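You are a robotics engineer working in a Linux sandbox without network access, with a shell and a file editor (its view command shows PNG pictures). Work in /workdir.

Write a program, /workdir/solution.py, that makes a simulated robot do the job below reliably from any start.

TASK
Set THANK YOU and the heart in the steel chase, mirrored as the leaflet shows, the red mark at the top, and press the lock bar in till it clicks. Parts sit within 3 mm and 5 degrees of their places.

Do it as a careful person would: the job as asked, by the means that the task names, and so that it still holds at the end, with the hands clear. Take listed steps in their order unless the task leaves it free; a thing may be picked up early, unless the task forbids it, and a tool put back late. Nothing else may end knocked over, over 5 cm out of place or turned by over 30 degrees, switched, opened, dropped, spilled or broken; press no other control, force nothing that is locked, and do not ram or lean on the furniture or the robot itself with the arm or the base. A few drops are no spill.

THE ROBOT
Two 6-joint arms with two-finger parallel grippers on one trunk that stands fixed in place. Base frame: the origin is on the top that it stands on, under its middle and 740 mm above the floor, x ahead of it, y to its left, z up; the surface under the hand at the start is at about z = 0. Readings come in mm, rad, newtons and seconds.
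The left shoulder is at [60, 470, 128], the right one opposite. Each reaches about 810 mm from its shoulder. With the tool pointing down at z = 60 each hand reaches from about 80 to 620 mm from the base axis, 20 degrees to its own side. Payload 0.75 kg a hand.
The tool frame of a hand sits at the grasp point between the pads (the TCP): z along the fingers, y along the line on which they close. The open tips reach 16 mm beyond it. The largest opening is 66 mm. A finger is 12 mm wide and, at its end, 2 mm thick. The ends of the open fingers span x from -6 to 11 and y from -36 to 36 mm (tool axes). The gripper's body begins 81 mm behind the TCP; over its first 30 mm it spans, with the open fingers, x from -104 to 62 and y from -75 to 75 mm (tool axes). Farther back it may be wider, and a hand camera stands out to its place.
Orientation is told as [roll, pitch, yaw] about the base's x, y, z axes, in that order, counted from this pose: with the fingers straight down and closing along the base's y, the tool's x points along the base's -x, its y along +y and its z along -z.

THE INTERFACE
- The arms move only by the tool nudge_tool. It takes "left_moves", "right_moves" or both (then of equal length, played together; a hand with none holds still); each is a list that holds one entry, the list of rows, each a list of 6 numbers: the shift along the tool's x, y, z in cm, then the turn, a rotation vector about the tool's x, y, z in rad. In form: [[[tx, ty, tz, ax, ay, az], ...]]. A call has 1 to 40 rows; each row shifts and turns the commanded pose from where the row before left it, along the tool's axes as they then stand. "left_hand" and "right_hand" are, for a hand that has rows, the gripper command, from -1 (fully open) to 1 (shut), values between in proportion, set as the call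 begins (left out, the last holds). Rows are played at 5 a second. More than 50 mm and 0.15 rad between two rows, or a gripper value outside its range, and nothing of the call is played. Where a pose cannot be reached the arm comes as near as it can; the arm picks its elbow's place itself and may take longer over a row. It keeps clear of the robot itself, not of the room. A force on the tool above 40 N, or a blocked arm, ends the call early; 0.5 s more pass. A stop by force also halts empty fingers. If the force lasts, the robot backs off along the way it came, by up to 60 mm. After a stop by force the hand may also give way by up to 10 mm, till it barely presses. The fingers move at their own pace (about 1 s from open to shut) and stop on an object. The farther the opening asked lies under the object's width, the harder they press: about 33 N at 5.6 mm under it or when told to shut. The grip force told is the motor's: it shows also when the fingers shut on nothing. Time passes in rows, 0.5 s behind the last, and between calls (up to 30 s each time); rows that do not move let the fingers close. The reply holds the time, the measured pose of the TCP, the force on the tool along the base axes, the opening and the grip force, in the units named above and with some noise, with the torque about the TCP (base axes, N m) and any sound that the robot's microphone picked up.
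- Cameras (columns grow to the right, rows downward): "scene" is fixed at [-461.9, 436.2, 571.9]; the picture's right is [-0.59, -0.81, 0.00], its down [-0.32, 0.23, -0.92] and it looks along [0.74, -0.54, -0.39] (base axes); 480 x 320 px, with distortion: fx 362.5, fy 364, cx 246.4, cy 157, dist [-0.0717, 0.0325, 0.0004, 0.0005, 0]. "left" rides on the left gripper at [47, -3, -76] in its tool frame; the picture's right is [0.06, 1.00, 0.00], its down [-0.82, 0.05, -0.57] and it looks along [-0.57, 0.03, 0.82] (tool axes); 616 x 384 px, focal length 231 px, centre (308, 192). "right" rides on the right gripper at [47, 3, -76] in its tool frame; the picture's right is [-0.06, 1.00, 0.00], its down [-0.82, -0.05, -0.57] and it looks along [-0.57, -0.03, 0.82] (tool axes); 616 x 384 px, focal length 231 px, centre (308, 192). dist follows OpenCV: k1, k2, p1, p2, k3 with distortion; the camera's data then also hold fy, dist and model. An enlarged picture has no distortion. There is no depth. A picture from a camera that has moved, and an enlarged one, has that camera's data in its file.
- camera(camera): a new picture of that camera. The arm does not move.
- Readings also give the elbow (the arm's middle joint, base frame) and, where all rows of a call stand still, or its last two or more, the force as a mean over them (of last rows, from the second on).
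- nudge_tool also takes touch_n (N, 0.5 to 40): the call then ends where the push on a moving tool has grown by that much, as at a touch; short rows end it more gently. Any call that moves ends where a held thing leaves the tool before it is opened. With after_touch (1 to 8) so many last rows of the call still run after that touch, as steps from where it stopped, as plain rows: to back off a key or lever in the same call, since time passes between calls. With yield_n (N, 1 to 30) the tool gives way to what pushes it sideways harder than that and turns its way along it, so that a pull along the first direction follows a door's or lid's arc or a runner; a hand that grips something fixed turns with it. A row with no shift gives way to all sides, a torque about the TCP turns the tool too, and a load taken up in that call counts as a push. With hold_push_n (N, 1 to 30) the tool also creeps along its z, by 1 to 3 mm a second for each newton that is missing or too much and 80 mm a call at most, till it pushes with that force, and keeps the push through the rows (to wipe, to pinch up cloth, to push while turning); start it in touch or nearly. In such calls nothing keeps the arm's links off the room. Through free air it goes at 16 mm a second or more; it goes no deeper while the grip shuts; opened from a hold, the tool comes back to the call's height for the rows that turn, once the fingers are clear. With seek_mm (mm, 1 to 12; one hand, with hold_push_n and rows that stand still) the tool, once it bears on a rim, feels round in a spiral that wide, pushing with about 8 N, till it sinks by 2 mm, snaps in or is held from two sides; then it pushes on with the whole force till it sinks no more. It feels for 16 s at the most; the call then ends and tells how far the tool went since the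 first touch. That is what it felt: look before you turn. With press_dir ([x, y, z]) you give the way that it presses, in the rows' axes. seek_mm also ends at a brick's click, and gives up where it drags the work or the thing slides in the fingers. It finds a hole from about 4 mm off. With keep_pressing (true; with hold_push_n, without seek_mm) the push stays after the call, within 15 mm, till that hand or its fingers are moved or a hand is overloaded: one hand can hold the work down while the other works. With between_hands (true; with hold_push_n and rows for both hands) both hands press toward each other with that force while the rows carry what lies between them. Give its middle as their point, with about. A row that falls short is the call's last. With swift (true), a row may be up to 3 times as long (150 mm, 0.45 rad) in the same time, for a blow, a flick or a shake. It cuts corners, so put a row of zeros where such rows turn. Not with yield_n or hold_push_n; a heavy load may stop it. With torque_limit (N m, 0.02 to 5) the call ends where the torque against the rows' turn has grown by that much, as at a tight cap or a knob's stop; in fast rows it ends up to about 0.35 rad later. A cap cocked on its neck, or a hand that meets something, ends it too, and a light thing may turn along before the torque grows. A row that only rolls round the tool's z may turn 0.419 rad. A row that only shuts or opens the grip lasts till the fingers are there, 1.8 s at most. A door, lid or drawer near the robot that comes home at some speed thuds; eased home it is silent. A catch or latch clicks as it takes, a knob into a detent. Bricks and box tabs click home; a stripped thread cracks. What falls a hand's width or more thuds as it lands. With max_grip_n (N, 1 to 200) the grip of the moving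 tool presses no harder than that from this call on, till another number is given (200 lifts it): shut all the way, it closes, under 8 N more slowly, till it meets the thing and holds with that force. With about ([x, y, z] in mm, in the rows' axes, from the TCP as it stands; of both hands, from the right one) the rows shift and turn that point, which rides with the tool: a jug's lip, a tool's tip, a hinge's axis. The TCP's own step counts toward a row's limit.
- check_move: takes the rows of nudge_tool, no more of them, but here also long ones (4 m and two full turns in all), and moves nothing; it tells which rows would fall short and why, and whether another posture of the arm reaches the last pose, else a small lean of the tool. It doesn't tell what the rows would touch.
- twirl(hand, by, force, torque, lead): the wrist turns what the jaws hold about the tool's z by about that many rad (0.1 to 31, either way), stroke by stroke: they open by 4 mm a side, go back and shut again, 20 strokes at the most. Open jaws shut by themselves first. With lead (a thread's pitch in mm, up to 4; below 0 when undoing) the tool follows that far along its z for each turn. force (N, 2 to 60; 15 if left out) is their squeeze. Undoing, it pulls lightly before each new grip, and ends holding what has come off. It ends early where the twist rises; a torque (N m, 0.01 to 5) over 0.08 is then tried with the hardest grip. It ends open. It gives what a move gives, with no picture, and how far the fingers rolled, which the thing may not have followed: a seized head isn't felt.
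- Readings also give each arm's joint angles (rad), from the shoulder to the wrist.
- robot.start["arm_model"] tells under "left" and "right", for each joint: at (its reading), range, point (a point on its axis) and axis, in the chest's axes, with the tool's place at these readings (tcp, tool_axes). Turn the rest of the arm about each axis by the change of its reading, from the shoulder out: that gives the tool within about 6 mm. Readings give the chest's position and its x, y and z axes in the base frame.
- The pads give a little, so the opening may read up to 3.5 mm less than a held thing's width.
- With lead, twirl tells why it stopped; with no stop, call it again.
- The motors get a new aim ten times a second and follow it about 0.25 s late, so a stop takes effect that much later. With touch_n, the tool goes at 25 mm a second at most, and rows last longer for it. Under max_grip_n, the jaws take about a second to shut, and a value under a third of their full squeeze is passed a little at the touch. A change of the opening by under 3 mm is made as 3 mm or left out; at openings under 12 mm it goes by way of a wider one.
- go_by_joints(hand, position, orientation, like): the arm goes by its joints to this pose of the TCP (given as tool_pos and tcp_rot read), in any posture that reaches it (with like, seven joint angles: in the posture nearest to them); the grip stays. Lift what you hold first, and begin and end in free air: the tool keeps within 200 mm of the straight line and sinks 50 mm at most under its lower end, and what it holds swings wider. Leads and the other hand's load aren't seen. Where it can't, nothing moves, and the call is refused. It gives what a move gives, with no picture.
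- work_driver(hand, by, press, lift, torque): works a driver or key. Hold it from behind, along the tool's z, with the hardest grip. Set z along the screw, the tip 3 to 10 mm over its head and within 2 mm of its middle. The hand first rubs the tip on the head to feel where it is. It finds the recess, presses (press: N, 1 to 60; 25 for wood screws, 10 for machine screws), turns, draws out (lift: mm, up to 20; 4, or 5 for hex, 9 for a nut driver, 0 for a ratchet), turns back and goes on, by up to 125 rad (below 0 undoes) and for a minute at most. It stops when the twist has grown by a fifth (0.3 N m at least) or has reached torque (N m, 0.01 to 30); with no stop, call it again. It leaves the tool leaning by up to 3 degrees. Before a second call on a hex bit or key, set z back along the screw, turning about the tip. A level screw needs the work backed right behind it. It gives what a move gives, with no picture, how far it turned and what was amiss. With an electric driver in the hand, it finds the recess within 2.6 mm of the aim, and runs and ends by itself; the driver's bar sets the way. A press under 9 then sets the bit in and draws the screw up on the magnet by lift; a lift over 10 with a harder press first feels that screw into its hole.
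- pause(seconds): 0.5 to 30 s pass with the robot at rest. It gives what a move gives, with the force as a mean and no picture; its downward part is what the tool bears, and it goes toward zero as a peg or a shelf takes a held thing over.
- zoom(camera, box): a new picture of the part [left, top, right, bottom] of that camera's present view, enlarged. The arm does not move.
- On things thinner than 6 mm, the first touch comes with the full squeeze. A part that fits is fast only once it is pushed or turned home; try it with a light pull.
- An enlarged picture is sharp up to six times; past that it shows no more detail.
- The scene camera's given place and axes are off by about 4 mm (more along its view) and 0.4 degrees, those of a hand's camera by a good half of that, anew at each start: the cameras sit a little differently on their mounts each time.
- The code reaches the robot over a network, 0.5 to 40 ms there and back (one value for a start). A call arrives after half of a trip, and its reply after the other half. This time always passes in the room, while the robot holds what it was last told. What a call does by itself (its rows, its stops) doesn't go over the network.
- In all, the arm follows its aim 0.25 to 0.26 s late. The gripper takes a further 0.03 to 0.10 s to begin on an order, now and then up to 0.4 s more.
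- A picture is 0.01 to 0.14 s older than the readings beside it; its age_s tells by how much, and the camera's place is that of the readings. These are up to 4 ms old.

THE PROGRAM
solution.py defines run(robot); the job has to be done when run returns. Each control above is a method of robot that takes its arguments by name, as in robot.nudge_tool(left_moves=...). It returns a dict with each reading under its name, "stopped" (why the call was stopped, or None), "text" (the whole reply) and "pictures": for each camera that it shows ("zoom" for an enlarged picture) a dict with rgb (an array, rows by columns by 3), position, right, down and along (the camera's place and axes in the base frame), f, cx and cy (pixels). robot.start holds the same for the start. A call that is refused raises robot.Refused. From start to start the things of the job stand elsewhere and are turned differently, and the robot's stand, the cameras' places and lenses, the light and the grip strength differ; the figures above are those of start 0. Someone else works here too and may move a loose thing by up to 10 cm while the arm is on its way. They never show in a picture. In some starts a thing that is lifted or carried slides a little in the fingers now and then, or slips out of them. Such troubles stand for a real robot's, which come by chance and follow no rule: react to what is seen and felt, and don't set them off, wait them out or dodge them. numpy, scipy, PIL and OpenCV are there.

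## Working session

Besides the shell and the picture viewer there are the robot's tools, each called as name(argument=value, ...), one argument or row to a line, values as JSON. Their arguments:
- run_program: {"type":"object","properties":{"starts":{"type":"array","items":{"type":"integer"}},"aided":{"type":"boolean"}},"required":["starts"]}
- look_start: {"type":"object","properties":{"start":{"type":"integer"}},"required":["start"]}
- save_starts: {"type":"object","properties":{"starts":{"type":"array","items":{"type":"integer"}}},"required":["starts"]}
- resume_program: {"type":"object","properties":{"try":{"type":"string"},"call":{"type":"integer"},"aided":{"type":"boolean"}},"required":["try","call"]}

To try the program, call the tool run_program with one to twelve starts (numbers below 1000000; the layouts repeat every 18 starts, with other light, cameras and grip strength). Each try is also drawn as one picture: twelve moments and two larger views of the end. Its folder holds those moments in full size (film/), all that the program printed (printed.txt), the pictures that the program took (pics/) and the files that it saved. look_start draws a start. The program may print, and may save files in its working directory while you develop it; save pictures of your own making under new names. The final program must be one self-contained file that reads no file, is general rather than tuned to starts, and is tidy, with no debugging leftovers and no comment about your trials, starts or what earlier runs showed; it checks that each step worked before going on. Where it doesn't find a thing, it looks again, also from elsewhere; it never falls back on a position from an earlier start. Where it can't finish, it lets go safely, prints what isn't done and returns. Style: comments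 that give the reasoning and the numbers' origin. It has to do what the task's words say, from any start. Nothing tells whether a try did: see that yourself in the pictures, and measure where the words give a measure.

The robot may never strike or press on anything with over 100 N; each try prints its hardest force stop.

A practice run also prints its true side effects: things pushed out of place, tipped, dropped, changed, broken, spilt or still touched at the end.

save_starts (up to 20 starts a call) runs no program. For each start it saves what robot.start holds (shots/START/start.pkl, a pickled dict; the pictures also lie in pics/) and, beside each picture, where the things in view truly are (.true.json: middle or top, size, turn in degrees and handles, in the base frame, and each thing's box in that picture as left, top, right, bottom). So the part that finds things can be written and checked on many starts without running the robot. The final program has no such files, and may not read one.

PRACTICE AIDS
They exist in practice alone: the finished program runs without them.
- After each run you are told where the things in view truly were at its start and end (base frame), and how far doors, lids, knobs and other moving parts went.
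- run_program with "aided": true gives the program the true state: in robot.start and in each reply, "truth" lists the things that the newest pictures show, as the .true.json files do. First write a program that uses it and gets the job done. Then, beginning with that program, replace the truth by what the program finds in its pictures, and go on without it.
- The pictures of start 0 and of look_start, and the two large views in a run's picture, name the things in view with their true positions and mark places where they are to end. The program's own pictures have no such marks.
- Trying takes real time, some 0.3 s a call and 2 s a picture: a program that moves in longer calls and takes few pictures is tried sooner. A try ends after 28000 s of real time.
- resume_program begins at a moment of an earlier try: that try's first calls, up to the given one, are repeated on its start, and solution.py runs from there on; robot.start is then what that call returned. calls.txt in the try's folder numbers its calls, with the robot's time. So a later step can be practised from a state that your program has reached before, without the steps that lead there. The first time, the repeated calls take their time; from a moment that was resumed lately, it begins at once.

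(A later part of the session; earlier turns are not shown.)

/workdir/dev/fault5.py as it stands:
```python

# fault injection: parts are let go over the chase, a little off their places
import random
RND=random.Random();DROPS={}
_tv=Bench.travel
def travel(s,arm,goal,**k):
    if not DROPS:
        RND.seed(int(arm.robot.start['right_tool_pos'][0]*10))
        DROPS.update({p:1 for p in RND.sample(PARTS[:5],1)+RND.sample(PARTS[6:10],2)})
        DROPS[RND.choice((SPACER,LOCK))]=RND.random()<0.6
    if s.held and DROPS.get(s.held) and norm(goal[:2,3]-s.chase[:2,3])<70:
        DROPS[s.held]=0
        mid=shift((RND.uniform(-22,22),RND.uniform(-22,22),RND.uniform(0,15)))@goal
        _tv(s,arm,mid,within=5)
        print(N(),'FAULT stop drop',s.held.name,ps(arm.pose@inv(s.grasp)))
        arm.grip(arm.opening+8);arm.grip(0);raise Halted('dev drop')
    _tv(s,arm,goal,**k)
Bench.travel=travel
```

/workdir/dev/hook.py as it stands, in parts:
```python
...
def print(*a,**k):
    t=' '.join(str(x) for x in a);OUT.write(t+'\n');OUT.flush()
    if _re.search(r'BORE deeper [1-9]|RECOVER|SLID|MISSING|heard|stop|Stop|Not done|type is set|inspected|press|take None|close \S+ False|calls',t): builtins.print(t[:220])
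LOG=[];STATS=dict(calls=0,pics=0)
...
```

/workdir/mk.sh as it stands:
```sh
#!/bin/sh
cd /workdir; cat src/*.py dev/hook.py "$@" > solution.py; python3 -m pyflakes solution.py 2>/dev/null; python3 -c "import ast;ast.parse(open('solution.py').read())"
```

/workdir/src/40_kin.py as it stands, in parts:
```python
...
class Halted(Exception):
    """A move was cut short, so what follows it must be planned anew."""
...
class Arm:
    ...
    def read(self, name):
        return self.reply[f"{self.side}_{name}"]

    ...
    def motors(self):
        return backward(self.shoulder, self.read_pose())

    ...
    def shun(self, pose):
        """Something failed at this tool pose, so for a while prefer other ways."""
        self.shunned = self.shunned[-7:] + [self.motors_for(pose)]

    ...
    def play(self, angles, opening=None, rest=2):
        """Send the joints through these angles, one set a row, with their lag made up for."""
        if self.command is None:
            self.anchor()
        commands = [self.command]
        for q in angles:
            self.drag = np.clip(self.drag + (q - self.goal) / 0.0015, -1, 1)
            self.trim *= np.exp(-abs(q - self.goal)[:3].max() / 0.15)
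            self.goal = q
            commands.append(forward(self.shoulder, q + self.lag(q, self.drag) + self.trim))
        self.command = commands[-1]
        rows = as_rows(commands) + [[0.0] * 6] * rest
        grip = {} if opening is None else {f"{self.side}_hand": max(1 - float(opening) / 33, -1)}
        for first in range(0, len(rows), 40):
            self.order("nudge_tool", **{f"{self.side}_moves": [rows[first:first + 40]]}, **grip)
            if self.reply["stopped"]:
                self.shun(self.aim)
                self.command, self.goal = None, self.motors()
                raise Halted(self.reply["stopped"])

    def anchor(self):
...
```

View /workdir/runs/036_start63/film.png

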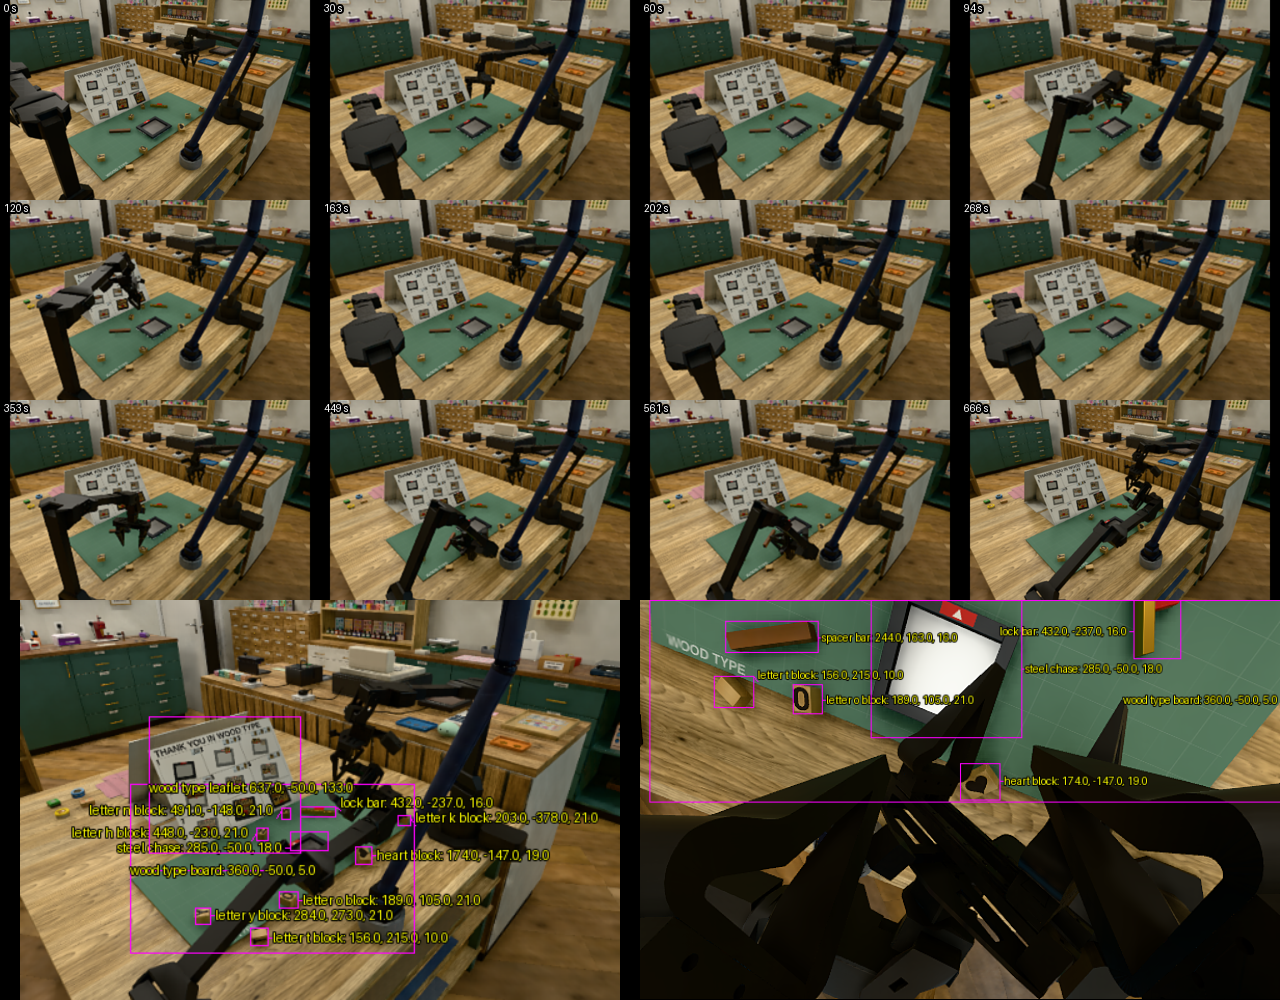

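```bash
cd /workdir; python3 - <<'E'
p='src/40_kin.py';s=open(p).read()
s=s.replace('''            if self.reply["stopped"]:
                self.shun(self.aim)
                self.command, self.goal = None, self.motors()
                raise Halted(self.reply["stopped"])
''','''            # A stop and a row that falls short both leave the command elsewhere than reckoned.
            if self.reply["stopped"] or "out of reach" in self.reply["text"]:
                self.shun(self.aim)
                self.command, self.goal = None, self.motors()
                raise Halted(self.reply["stopped"] or "a row fell short")
''')
open(p,'w').write(s)
E
sed -i "s/\^\^//; s/|inspected|/|out of reach|/" dev/hook.py
./mk.sh dev/fault5.py; awk 'length>100{print FILENAME": "FNR}' src/*.py; echo ok
```

```text
ok
```

run_program(
  starts=[62,69,71,72,73,74,75,76],
  aided=true,
)

```text
start 62: the program ran to its end; ended at 1644 s after 613 calls; force stops 0; side effects: none; picture: runs/037_start62/film.png
truly, at the start (base frame, mm): letter t block middle [246.0, 266.0, 21.0], turned 63.0 degrees; letter h block middle [330.0, -211.0, 21.0], turned -143.0 degrees; letter a block middle [263.0, -205.0, 21.0], turned 112.0 degrees; letter n block middle [448.0, -192.0, 21.0], turned -24.0 degrees; letter k block middle [110.0, -223.0, 12.0], turned -92.0 degrees; letter y block middle [198.0, 216.0, 21.0], turned -178.0 degrees; letter o block middle [109.0, -24.0, 12.0], turned 19.0 degrees; letter u block middle [229.0, -413.0, 21.0], turned -13.0 degrees; spacer bar middle [458.0, 53.0, 16.0], turned -159.0 degrees; lock bar middle [447.0, -98.0, 16.0], turned 111.0 degrees; steel chase middle [285.0, -50.0, 18.0], turned -90.0 degrees; wood type board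 middle [360.0, -50.0, 5.0], turned -90.0 degrees; wood type leaflet middle [637.0, -50.0, 133.0], turned -90.0 degrees
truly, at the end (base frame, mm): letter t block middle [319.0, -96.0, 27.0], turned -90.0 degrees; letter h block middle [319.0, -76.0, 27.0], turned -90.0 degrees; letter a block middle [319.0, -52.0, 27.0], turned -90.0 degrees; letter n block middle [319.0, -28.0, 27.0], turned -90.0 degrees; letter k block middle [319.0, -6.0, 27.0], turned -90.0 degrees; letter y block middle [269.0, -94.0, 27.0], turned -90.0 degrees; letter o block middle [269.0, -70.0, 27.0], turned -90.0 degrees; letter u block middle [269.0, -48.0, 27.0], turned -90.0 degrees; heart block middle [269.0, -16.0, 27.0], turned -90.0 degrees; spacer bar middle [294.0, -50.0, 22.0], turned 90.0 degrees; lock bar middle [244.0, -50.0, 34.0], turned -90.0 degrees; squishy toy middle [300.0, -791.0, 186.0]; steel chase middle [285.0, -50.0, 18.0], turned -90.0 degrees; wood type board middle [360.0, -50.0, 5.0], turned -90.0 degrees; coin dish middle [450.0, -810.0, 167.0], turned 0.0 degrees
#96 FAULT stop drop H [330.  -78.9  56.9] y-89.3 t0.2
#99 RECOVER None
#101 check 1 T 0.99 [ 1.2  0.8 -0.1] MISSING ['H']
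#363 FAULT stop drop U [279.1 -42.7  57.4] y-89.8 t0.5
#366 RECOVER None
#368 check 8 O 1.04 [0.4 0.2 0.3] MISSING ['U']
#480 FAULT stop drop heart [253.2 -21.1  55.3] y-89.6 t0.1
#483 RECOVER None
#485 check 9 U 0.93 [ 0.7  0.5 -0.7] MISSING ['heart']
#556 FAULT stop drop lock bar [247.1 -62.9  58.9] y-89.8 t3.8
#559 RECOVER None
#561 check 10 heart 0.90 [-0.3  0.8 -0. ] MISSING ['lock bar']
#607 press {'hold_push_n': 12} [242.7 -51.7  70.5] [-0.6, -0.4, 17.2] None False
#608 press {'hold_push_n': 20} [242.8 -51.3  70.5] [-1.7, -2.8, 21.9] None False
   [609 nudge_tool] ['heard: snap']
#609 press {'hold_push_n': 30} [242.8 -51.1  70. ] [-3.3, -8.2, 32.2] None True
The type is set and the lock bar has clicked.
{'calls': 613, 'pics': 158}

start 69: the program ran to its end; ended at 2049 s after 718 calls; force stops 0; side effects: none; picture: runs/037_start69/film.png
truly, at the start (base frame, mm): letter t block middle [123.0, -73.0, 12.0], turned -123.0 degrees; letter h block middle [468.0, -33.0, 21.0], turned -52.0 degrees; letter a block middle [264.0, -350.0, 21.0], turned 107.0 degrees; letter n block middle [458.0, 100.0, 21.0], turned -73.0 degrees; letter k block middle [23.0, -223.0, 12.0], turned -24.0 degrees; letter y block middle [249.0, 240.0, 21.0], turned 82.0 degrees; letter o block middle [274.0, 138.0, 21.0], turned 42.0 degrees; letter u block middle [290.0, -224.0, 21.0], turned -104.0 degrees; heart block middle [228.0, -157.0, 21.0], turned -5.0 degrees; spacer bar middle [373.0, 79.0, 16.0], turned 150.0 degrees; lock bar middle [440.0, -172.0, 16.0], turned 112.0 degrees; squishy toy middle [300.0, -791.0, 186.0]; coin dish middle [450.0, -810.0, 167.0], turned 0.0 degrees; steel chase middle [285.0, -50.0, 18.0], turned -90.0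 degrees
truly, at the end (base frame, mm): letter t block middle [319.0, -97.0, 27.0], turned -90.0 degrees; letter h block middle [319.0, -76.0, 27.0], turned -90.0 degrees; letter a block middle [319.0, -53.0, 27.0], turned -90.0 degrees; letter n block middle [319.0, -29.0, 27.0], turned -90.0 degrees; letter k block middle [319.0, -7.0, 27.0], turned -90.0 degrees; letter y block middle [269.0, -94.0, 27.0], turned -90.0 degrees; letter o block middle [269.0, -71.0, 27.0], turned -90.0 degrees; letter u block middle [269.0, -48.0, 27.0], turned -90.0 degrees; heart block middle [269.0, -17.0, 27.0], turned -90.0 degrees; spacer bar middle [294.0, -51.0, 22.0], turned 90.0 degrees; lock bar middle [244.0, -50.0, 34.0], turned 90.0 degrees; squishy toy middle [300.0, -791.0, 186.0]; steel chase middle [285.0, -50.0, 18.0], turned -90.0 degrees; wood type board middle [360.0, -50.0, 5.0], turned -90.0 degrees; coin dish middle [450.0, -810.0, 167.0], turned 0.0 degrees
#125 FAULT stop drop H [307.2 -55.   55.5] y-90.2 t0.3
#128 RECOVER None
#130 check 1 T 1.07 [1.3 0.8 0. ] MISSING ['H']
#275 BORE deeper 4.1 left 0.6 [-3.4, 5.2, 9.2]
#290 FAULT stop drop O [271.3 -83.4  56.2] y89.9 t0.1
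#293 RECOVER None
#295 check 7 Y 1.00 [1.2 0.5 0.1] MISSING ['O']
#391 held 0.63/255 tip [ 2.  -0.  13.4] lean 59.3 cl [-0.01, -1.0, -0.01] moved [-0.7  1.6 -0.5  6.9 -0.4  0.2] SLID
#431 FAULT stop drop U [275.6 -53.1  64.9] y-90.1 t0.3
#434 RECOVER None
#436 check 8 T 0.58 [ 1.3  1.  -1.1] | O 0.95 [ 0.9  0.5 -0.2] MISSING ['U']
#506 close U False False TRUE [256.0, -5.0, 32.0] y90 t102
#595 held 0.93/138 tip [-3.3 -0.3  9.4] lean 84.4 cl [0.02, 1.0, -0.01] moved [-2.   1.1 -2.3  1.8  5.2 -0.6] SLID
   [714 nudge_tool] ['heard: snap']
#714 press {'hold_push_n': 12} [245.2 -46.7  69.5] [-1.7, -2.2, 13.1] None True
The type is set and the lock bar has clicked.
{'calls': 718, 'pics': 203}

start 71: the program ran to its end; ended at 1977 s after 661 calls; force stops 0; side effects: none; picture: runs/037_start71/film.png
truly, at the start (base frame, mm): letter t block middle [302.0, 277.0, 21.0], turned 113.0 degrees; letter h block middle [396.0, -84.0, 21.0], turned 34.0 degrees; letter a block middle [182.0, -15.0, 21.0], turned -102.0 degrees; letter n block middle [400.0, 79.0, 21.0], turned -14.0 degrees; letter k block middle [233.0, -354.0, 21.0], turned -97.0 degrees; letter y block middle [168.0, 252.0, 17.0], turned -91.0 degrees; letter o block middle [240.0, 311.0, 21.0], turned -94.0 degrees; letter u block middle [243.0, -130.0, 21.0], turned -137.0 degrees; heart block middle [232.0, -287.0, 21.0], turned 178.0 degrees; spacer bar middle [350.0, 165.0, 16.0], turned 93.0 degrees; lock bar middle [483.0, -202.0, 16.0], turned -93.0 degrees; steel chase middle [285.0, 0.0, 18.0], turned -90.0 degrees; wood type board middle [360.0, 0.0, 5.0], turned -90.0 degrees; wood type leaflet middle [637.0, 0.0, 133.0], turned -90.0 degrees
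truly, at the end (base frame, mm): letter t block middle [319.0, -47.0, 27.0], turned -90.0 degrees; letter h block middle [319.0, -27.0, 27.0], turned -90.0 degrees; letter a block middle [319.0, -3.0, 27.0], turned -90.0 degrees; letter n block middle [319.0, 21.0, 27.0], turned -90.0 degrees; letter k block middle [319.0, 43.0, 27.0], turned -90.0 degrees; letter y block middle [269.0, -45.0, 27.0], turned -90.0 degrees; letter o block middle [269.0, -21.0, 27.0], turned 90.0 degrees; letter u block middle [269.0, 1.0, 27.0], turned -90.0 degrees; heart block middle [269.0, 33.0, 27.0], turned -90.0 degrees; spacer bar middle [294.0, -1.0, 22.0], turned 90.0 degrees; lock bar middle [244.0, -1.0, 34.0], turned -90.0 degrees; squishy toy middle [300.0, -741.0, 186.0]; coin dish middle [450.0, -760.0, 167.0], turned 0.0 degrees; steel chase middle [285.0, -1.0, 18.0], turned -90.0 degrees
#139 FAULT stop drop N [296.4  25.4  49. ] y91.3 t0.2
#142 RECOVER None
#144 check 3 A 1.09 [0.8 0.2 0. ] MISSING ['N']
#319 FAULT stop drop Y [264.2 -48.9  52.9] y-88.8 t0.2
#322 RECOVER None
#324 check 6 spacer 0.81 [ 0.4  0.9 -0.1  0.   0.  -0.1] MISSING ['Y']
#428 close O False False TRUE [221.0, 245.0, 21.0] y-95 t0
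#440 FAULT stop drop O [243.5 -32.6  50.6] y-88.9 t0.3
#443 RECOVER None
#445 check 7 Y 1.11 [1.  0.8 0. ] MISSING ['O']
#624 FAULT stop drop lock bar [240.1  -7.6  58.5] y-88.9 t4.1
#627 RECOVER None
#629 check 10 heart 0.95 [-0.   0.7 -0.1] MISSING ['lock bar']
   [657 nudge_tool] ['heard: snap']
#657 press {'hold_push_n': 12} [239.8   1.1  69.6] [-1.2, 1.6, 15.2] None True
The type is set and the lock bar has clicked.
{'calls': 661, 'pics': 190}

start 72: the program ran to its end; ended at 1394 s after 542 calls; force stops 0; side effects: none; picture: runs/037_start72/film.png
truly, at the start (base frame, mm): letter t block middle [228.0, 280.0, 21.0], turned -17.0 degrees; letter h block middle [325.0, -214.0, 21.0], turned 38.0 degrees; letter a block middle [320.0, -376.0, 21.0], turned -26.0 degrees; letter n block middle [489.0, 164.0, 21.0], turned -165.0 degrees; letter k block middle [277.0, -178.0, 21.0], turned -9.0 degrees; letter y block middle [218.0, 104.0, 21.0], turned -93.0 degrees; letter o block middle [269.0, 127.0, 21.0], turned 78.0 degrees; letter u block middle [227.0, -275.0, 21.0], turned -4.0 degrees; heart block middle [118.0, 35.0, 12.0], turned 108.0 degrees; spacer bar middle [449.0, 52.0, 16.0], turned -45.0 degrees; lock bar middle [422.0, -225.0, 16.0], turned 16.0 degrees; steel chase middle [285.0, 0.0, 18.0], turned -90.0 degrees; wood type board middle [360.0, 0.0, 5.0], turned -90.0 degrees; wood type leaflet middle [637.0, 0.0, 133.0], turned -90.0 degrees
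truly, at the end (base frame, mm): letter t block middle [319.0, -47.0, 27.0], turned -90.0 degrees; letter h block middle [319.0, -27.0, 27.0], turned -90.0 degrees; letter a block middle [319.0, -3.0, 27.0], turned -90.0 degrees; letter n block middle [319.0, 21.0, 27.0], turned 90.0 degrees; letter k block middle [319.0, 43.0, 27.0], turned -90.0 degrees; letter y block middle [269.0, -45.0, 27.0], turned -90.0 degrees; letter o block middle [269.0, -21.0, 27.0], turned -90.0 degrees; letter u block middle [269.0, 1.0, 27.0], turned -90.0 degrees; heart block middle [269.0, 33.0, 27.0], turned -90.0 degrees; spacer bar middle [294.0, -1.0, 22.0], turned -90.0 degrees; lock bar middle [244.0, -1.0, 34.0], turned 90.0 degrees; squishy toy middle [300.0, -741.0, 186.0]; coin dish middle [450.0, -760.0, 167.0], turned 0.0 degrees
#125 FAULT stop drop A [298.2  17.1  53.8] y-89.2 t0.2
#128 RECOVER None
#130 check 2 H 0.94 [ 0.8  0.5 -0.4] MISSING ['A']
#271 FAULT stop drop O [273.9 -28.2  51.4] y-89.5 t0.2
#274 RECOVER None
#276 check 7 Y 1.09 [ 1.   0.6 -0.1] MISSING ['O']
#416 FAULT stop drop heart [264.7  57.9  49.7] y-89.6 t0.3
#419 RECOVER None
#421 check 9 U 1.05 [ 0.7  0.2 -0.4] MISSING ['heart']
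#475 FAULT stop drop lock bar [251.6  21.6  53.8] y90.4 t3.8
#478 RECOVER None
#480 check 10 heart 0.93 [ 0.5  0.8 -0.1] MISSING ['lock bar']
   [538 nudge_tool] ['heard: snap']
#538 press {'hold_push_n': 12} [238.6  -0.9  70.2] [-1.7, -1.5, 14.3] None True
The type is set and the lock bar has clicked.
{'calls': 542, 'pics': 131}

start 73: the program ran to its end; ended at 1948 s after 700 calls; force stops 0; side effects: none; picture: runs/037_start73/film.png
truly, at the start (base frame, mm): letter t block middle [168.0, 209.0, 17.0], turned 90.0 degrees; letter h block middle [389.0, 187.0, 21.0], turned 160.0 degrees; letter a block middle [228.0, -368.0, 21.0], turned -166.0 degrees; letter n block middle [305.0, 104.0, 21.0], turned 132.0 degrees; letter k block middle [183.0, -139.0, 21.0], turned 55.0 degrees; letter o block middle [184.0, 82.0, 21.0], turned 6.0 degrees; letter u block middle [266.0, -173.0, 21.0], turned 8.0 degrees; heart block middle [188.0, -224.0, 21.0], turned -116.0 degrees; spacer bar middle [471.0, 87.0, 16.0], turned -88.0 degrees; lock bar middle [427.0, -127.0, 16.0], turned 60.0 degrees; steel chase middle [285.0, 0.0, 18.0], turned -90.0 degrees; wood type board middle [360.0, 0.0, 5.0], turned -90.0 degrees; wood type leaflet middle [637.0, 0.0, 133.0], turned -90.0 degrees
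truly, at the end (base frame, mm): letter t block middle [319.0, -47.0, 27.0], turned -90.0 degrees; letter h block middle [319.0, -27.0, 27.0], turned -90.0 degrees; letter a block middle [319.0, -3.0, 27.0], turned -90.0 degrees; letter n block middle [319.0, 21.0, 27.0], turned 90.0 degrees; letter k block middle [319.0, 43.0, 27.0], turned -90.0 degrees; letter y block middle [269.0, -45.0, 27.0], turned -90.0 degrees; letter o block middle [269.0, -21.0, 27.0], turned -90.0 degrees; letter u block middle [269.0, 1.0, 27.0], turned -90.0 degrees; heart block middle [269.0, 33.0, 27.0], turned -90.0 degrees; spacer bar middle [294.0, -1.0, 22.0], turned -90.0 degrees; lock bar middle [244.0, -1.0, 34.0], turned -90.0 degrees; squishy toy middle [300.0, -741.0, 186.0]; coin dish middle [450.0, -760.0, 167.0], turned 0.0 degrees; steel chase middle [286.0, -1.0, 18.0], turned -90.0 degrees
#91 FAULT stop drop H [323.8 -29.   62.5] y-89.9 t0.2
#94 RECOVER None
#96 check 1 T 1.01 [ 0.8  0.5 -1. ] MISSING ['H']
#196 close A False False TRUE [296.0, -340.0, 21.0] y-172 t0
#328 FAULT stop drop O [279.4 -31.3  56.2] y-89.9 t0.3
#331 RECOVER None
#333 check 7 Y 1.09 [1.1 0.8 0.1] MISSING ['O']
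#417 held 0.94/108 tip [0.3 3.2 8. ] lean 148.8 cl [1.0, 0.01, -0.0] moved [-1.   0.  -1.   3.5 -5.1  0. ] SLID
#471 FAULT stop drop U [285.3  24.7  56.6] y-89.7 t0.3
#474 RECOVER None
#476 check 8 O 0.95 [1.  0.9 0.2] MISSING ['U']
#639 FAULT stop drop lock bar [225.9  -3.2  58.2] y89.7 t3.6
#642 RECOVER None
#644 check 10 heart 0.91 [-0.4  0.9 -0.1] MISSING ['lock bar']
#694 press {'hold_push_n': 12} [242.7   0.7  70.1] [-1.2, 2.5, 14.0] None False
#695 press {'hold_push_n': 20} [242.7   0.4  70. ] [-1.5, 4.0, 21.6] None False
   [696 nudge_tool] ['heard: snap']
#696 press {'hold_push_n': 30} [242.3  -0.1  68.8] [-2.7, 6.6, 33.4] None True
The type is set and the lock bar has clicked.
{'calls': 700, 'pics': 193}

start 74: the program ran to its end; ended at 1587 s after 620 calls; force stops 0; side effects: none; picture: runs/037_start74/film.png
truly, at the start (base frame, mm): letter t block middle [291.0, 369.0, 21.0], turned -3.0 degrees; letter h block middle [451.0, -162.0, 21.0], turned -121.0 degrees; letter a block middle [221.0, -293.0, 21.0], turned 135.0 degrees; letter n block middle [318.0, 266.0, 21.0], turned 16.0 degrees; letter k block middle [150.0, -236.0, 11.0], turned -119.0 degrees; letter y block middle [188.0, 279.0, 21.0], turned 54.0 degrees; letter o block middle [260.0, 310.0, 21.0], turned -150.0 degrees; letter u block middle [148.0, 61.0, 12.0], turned 17.0 degrees; heart block middle [86.0, -64.0, 12.0], turned 73.0 degrees; spacer bar middle [425.0, 269.0, 16.0], turned 88.0 degrees; lock bar middle [316.0, -163.0, 16.0], turned 125.0 degrees; steel chase middle [285.0, 50.0, 18.0], turned -90.0 degrees; wood type board middle [360.0, 50.0, 5.0], turned -90.0 degrees; wood type leaflet middle [637.0, 50.0, 133.0], turned -90.0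 degrees
truly, at the end (base frame, mm): letter t block middle [319.0, 3.0, 27.0], turned -90.0 degrees; letter h block middle [319.0, 23.0, 27.0], turned -90.0 degrees; letter a block middle [319.0, 47.0, 27.0], turned -90.0 degrees; letter n block middle [319.0, 71.0, 27.0], turned -90.0 degrees; letter k block middle [319.0, 93.0, 27.0], turned -90.0 degrees; letter y block middle [269.0, 5.0, 27.0], turned -90.0 degrees; letter o block middle [269.0, 29.0, 27.0], turned 90.0 degrees; letter u block middle [269.0, 51.0, 27.0], turned -90.0 degrees; heart block middle [269.0, 82.0, 27.0], turned -90.0 degrees; spacer bar middle [294.0, 49.0, 22.0], turned -90.0 degrees; lock bar middle [244.0, 49.0, 34.0], turned -90.0 degrees; squishy toy middle [300.0, -691.0, 186.0]; coin dish middle [450.0, -710.0, 167.0], turned 0.0 degrees; steel chase middle [286.0, 49.0, 18.0], turned -90.0 degrees; wood type board middle [360.0, 50.0, 5.0], turned -90.0 degrees
#157 FAULT stop drop A [303.8  58.1  56.1] y-90.2 t0.4
#160 RECOVER None
#162 check 2 H 0.93 [ 0.9 -1.  -0.1] MISSING ['A']
#268 BORE deeper 4.1 left -0.1 [0.4, -1.8, 1.4]
#317 FAULT stop drop O [249.7  28.6  49. ] y-89.9 t0.3
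#320 RECOVER None
#322 check 7 Y 0.97 [ 1.   0.8 -0. ] MISSING ['O']
#374 FAULT stop drop heart [277.7  91.9  57. ] y-90.5 t0.2
#377 RECOVER None
#379 check 9 U 0.81 [ 0.9  0.6 -1.1] MISSING ['heart']
#538 FAULT stop drop lock bar [255.8  47.2  50.5] y89.7 t4.2
#541 RECOVER lock bar
   [542 nudge_tool] ['stopped in row 26 (right hand): the held thing left the tool; the commanded pose is now the measured one']
#544 RECOVER None
#546 check 10 heart 0.92 [ 0.4  0.8 -0. ] MISSING ['lock bar']
#569 BORE deeper 4.9 left 4.5 [0.1, 1.7, 6.9]
#603 BORE deeper 6.6 left 2.8 [-2.0, 2.8, 8.1]
#605 BORE deeper 5.2 left 3.9 [-1.3, 3.7, 7.4]
#614 press {'hold_push_n': 12} [244.8  44.9  70.4] [-1.4, 0.8, 13.9] None False
#615 press {'hold_push_n': 20} [244.9  44.4  70.3] [-2.0, 1.5, 23.0] None False
   [616 nudge_tool] ['heard: snap']
#616 press {'hold_push_n': 30} [244.6  44.3  69.6] [-3.7, 7.5, 33.7] None True
The type is set and the lock bar has clicked.
{'calls': 620, 'pics': 150}

start 75: the program ran to its end; ended at 1945 s after 680 calls; force stops 0; side effects: none; picture: runs/037_start75/film.png
truly, at the start (base frame, mm): letter t block middle [154.0, 220.0, 10.0], turned 45.0 degrees; letter h block middle [493.0, -2.0, 21.0], turned -174.0 degrees; letter a block middle [185.0, -332.0, 21.0], turned 88.0 degrees; letter n block middle [455.0, 55.0, 21.0], turned 156.0 degrees; letter k block middle [137.0, 142.0, 12.0], turned 120.0 degrees; letter y block middle [284.0, 232.0, 21.0], turned 91.0 degrees; letter o block middle [191.0, 88.0, 21.0], turned 172.0 degrees; letter u block middle [103.0, 14.0, 12.0], turned 93.0 degrees; heart block middle [118.0, -229.0, 12.0], turned 159.0 degrees; spacer bar middle [414.0, 215.0, 16.0], turned -179.0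 degrees; lock bar middle [495.0, -161.0, 16.0], turned 127.0 degrees; steel chase middle [285.0, 0.0, 18.0], turned -90.0 degrees; wood type board middle [360.0, 0.0, 5.0], turned -90.0 degrees; wood type leaflet middle [637.0, 0.0, 133.0], turned -90.0 degrees
truly, at the end (base frame, mm): letter t block middle [319.0, -47.0, 27.0], turned -90.0 degrees; letter h block middle [319.0, -26.0, 27.0], turned -90.0 degrees; letter a block middle [319.0, -3.0, 27.0], turned -90.0 degrees; letter n block middle [319.0, 21.0, 27.0], turned 90.0 degrees; letter k block middle [319.0, 43.0, 27.0], turned -90.0 degrees; letter y block middle [269.0, -44.0, 27.0], turned -90.0 degrees; letter o block middle [269.0, -21.0, 27.0], turned 90.0 degrees; letter u block middle [269.0, 2.0, 27.0], turned -90.0 degrees; heart block middle [269.0, 33.0, 27.0], turned -90.0 degrees; spacer bar middle [294.0, 0.0, 22.0], turned 90.0 degrees; lock bar middle [244.0, -1.0, 34.0], turned -90.0 degrees; squishy toy middle [300.0, -741.0, 186.0]; coin dish middle [450.0, -760.0, 167.0], turned 0.0 degrees; steel chase middle [285.0, -1.0, 18.0], turned -90.0 degrees
#145 FAULT stop drop H [314.9 -28.8  52. ] y-91.1 t0.2
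#148 RECOVER None
#150 check 1 T 1.10 [1.1 0.7 0.1] MISSING ['H']
#347 FAULT stop drop spacer [275.2  -4.2  54.7] y89.1 t4.8
#350 RECOVER None
#352 check 5 K 0.85 [0.6 1.  0.2] MISSING ['spacer']
#394 FAULT stop drop Y [259.9 -19.1  60.8] y-90.9 t0.2
#397 RECOVER None
#399 check 6 spacer 0.94 [-0.3  0.9 -0.1  0.2  0.  -0. ] MISSING ['Y']
#467 FAULT stop drop U [262.2 -14.2  51.8] y-90.7 t0.3
#470 RECOVER None
#472 check 8 O 1.00 [1.  0.8 0.6] MISSING ['U']
#555 take None 29.9 last fit 0.95 [-0.3  0.2  1.2  0.3 -0.6 -0.1]
#614 BORE deeper 5.6 left -0.2 [-0.3, 4.4, 3.3]
   [676 nudge_tool] ['heard: snap']
#676 press {'hold_push_n': 12} [235.9  -0.6  70.1] [-0.4, -1.6, 11.9] None True
The type is set and the lock bar has clicked.
{'calls': 680, 'pics': 184}

start 76: the program ran to its end; ended at 1034 s after 427 calls; force stops 0; side effects: none; picture: runs/037_start76/film.png
truly, at the start (base frame, mm): letter t block middle [190.0, 260.0, 21.0], turned -159.0 degrees; letter h block middle [448.0, -196.0, 21.0], turned 9.0 degrees; letter a block middle [115.0, -48.0, 12.0], turned -41.0 degrees; letter n block middle [442.0, -44.0, 21.0], turned -107.0 degrees; letter k block middle [293.0, -192.0, 21.0], turned -16.0 degrees; letter o block middle [216.0, 190.0, 21.0], turned 175.0 degrees; heart block middle [168.0, -315.0, 18.0], turned -165.0 degrees; spacer bar middle [433.0, 90.0, 16.0], turned 18.0 degrees; lock bar middle [337.0, -116.0, 16.0], turned -160.0 degrees; steel chase middle [285.0, 0.0, 18.0], turned -90.0 degrees; wood type board middle [360.0, 0.0, 5.0], turned -90.0 degrees; wood type leaflet middle [637.0, 0.0, 133.0], turned -90.0 degrees
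truly, at the end (base frame, mm): letter t block middle [319.0, -47.0, 27.0], turned -90.0 degrees; letter h block middle [319.0, -26.0, 27.0], turned -90.0 degrees; letter a block middle [319.0, -3.0, 27.0], turned -90.0 degrees; letter n block middle [319.0, 21.0, 27.0], turned -90.0 degrees; letter k block middle [319.0, 43.0, 27.0], turned -90.0 degrees; letter y block middle [269.0, -44.0, 27.0], turned -90.0 degrees; letter o block middle [269.0, -21.0, 27.0], turned -90.0 degrees; letter u block middle [269.0, 1.0, 27.0], turned -90.0 degrees; heart block middle [269.0, 33.0, 27.0], turned -90.0 degrees; spacer bar middle [294.0, -1.0, 22.0], turned -90.0 degrees; lock bar middle [244.0, -1.0, 34.0], turned 90.0 degrees; squishy toy middle [300.0, -741.0, 186.0]; coin dish middle [450.0, -760.0, 167.0], turned 0.0 degrees; steel chase middle [285.0, -1.0, 18.0], turned -90.0 degrees
#145 FAULT stop drop N [331.7  45.4  49.2] y89.8 t0.2
#148 RECOVER None
#150 check 3 A 1.05 [ 0.8  0.6 -0. ] MISSING ['N']
#199 BORE deeper 4.7 left -0.8 [2.0, 3.6, 3.2]
#271 FAULT stop drop O [259.2 -22.2  65.4] y-90.2 t0.0
#274 RECOVER None
#276 check 7 Y 1.10 [0.8 0.7 0.1] MISSING ['O']
#314 FAULT stop drop U [249.6   1.   50.1] y-90.2 t0.3
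#317 RECOVER None
#319 check 8 O 1.00 [1.1 0.6 0.1] MISSING ['U']
   [423 nudge_tool] ['heard: snap']
#423 press {'hold_push_n': 12} [239.2  -1.3  70. ] [-1.1, -2.6, 13.0] None True
The type is set and the lock bar has clicked.
{'calls': 427, 'pics': 90}
```

```bash
cd /workdir; rm -rf src_bak6; cp -r src src_bak6; cat src/*.py > final_v2.py; ./mk.sh; df -h /workdir | tail -1
```

```text
/dev/vda        252G  6.9G   75G   9% /
```

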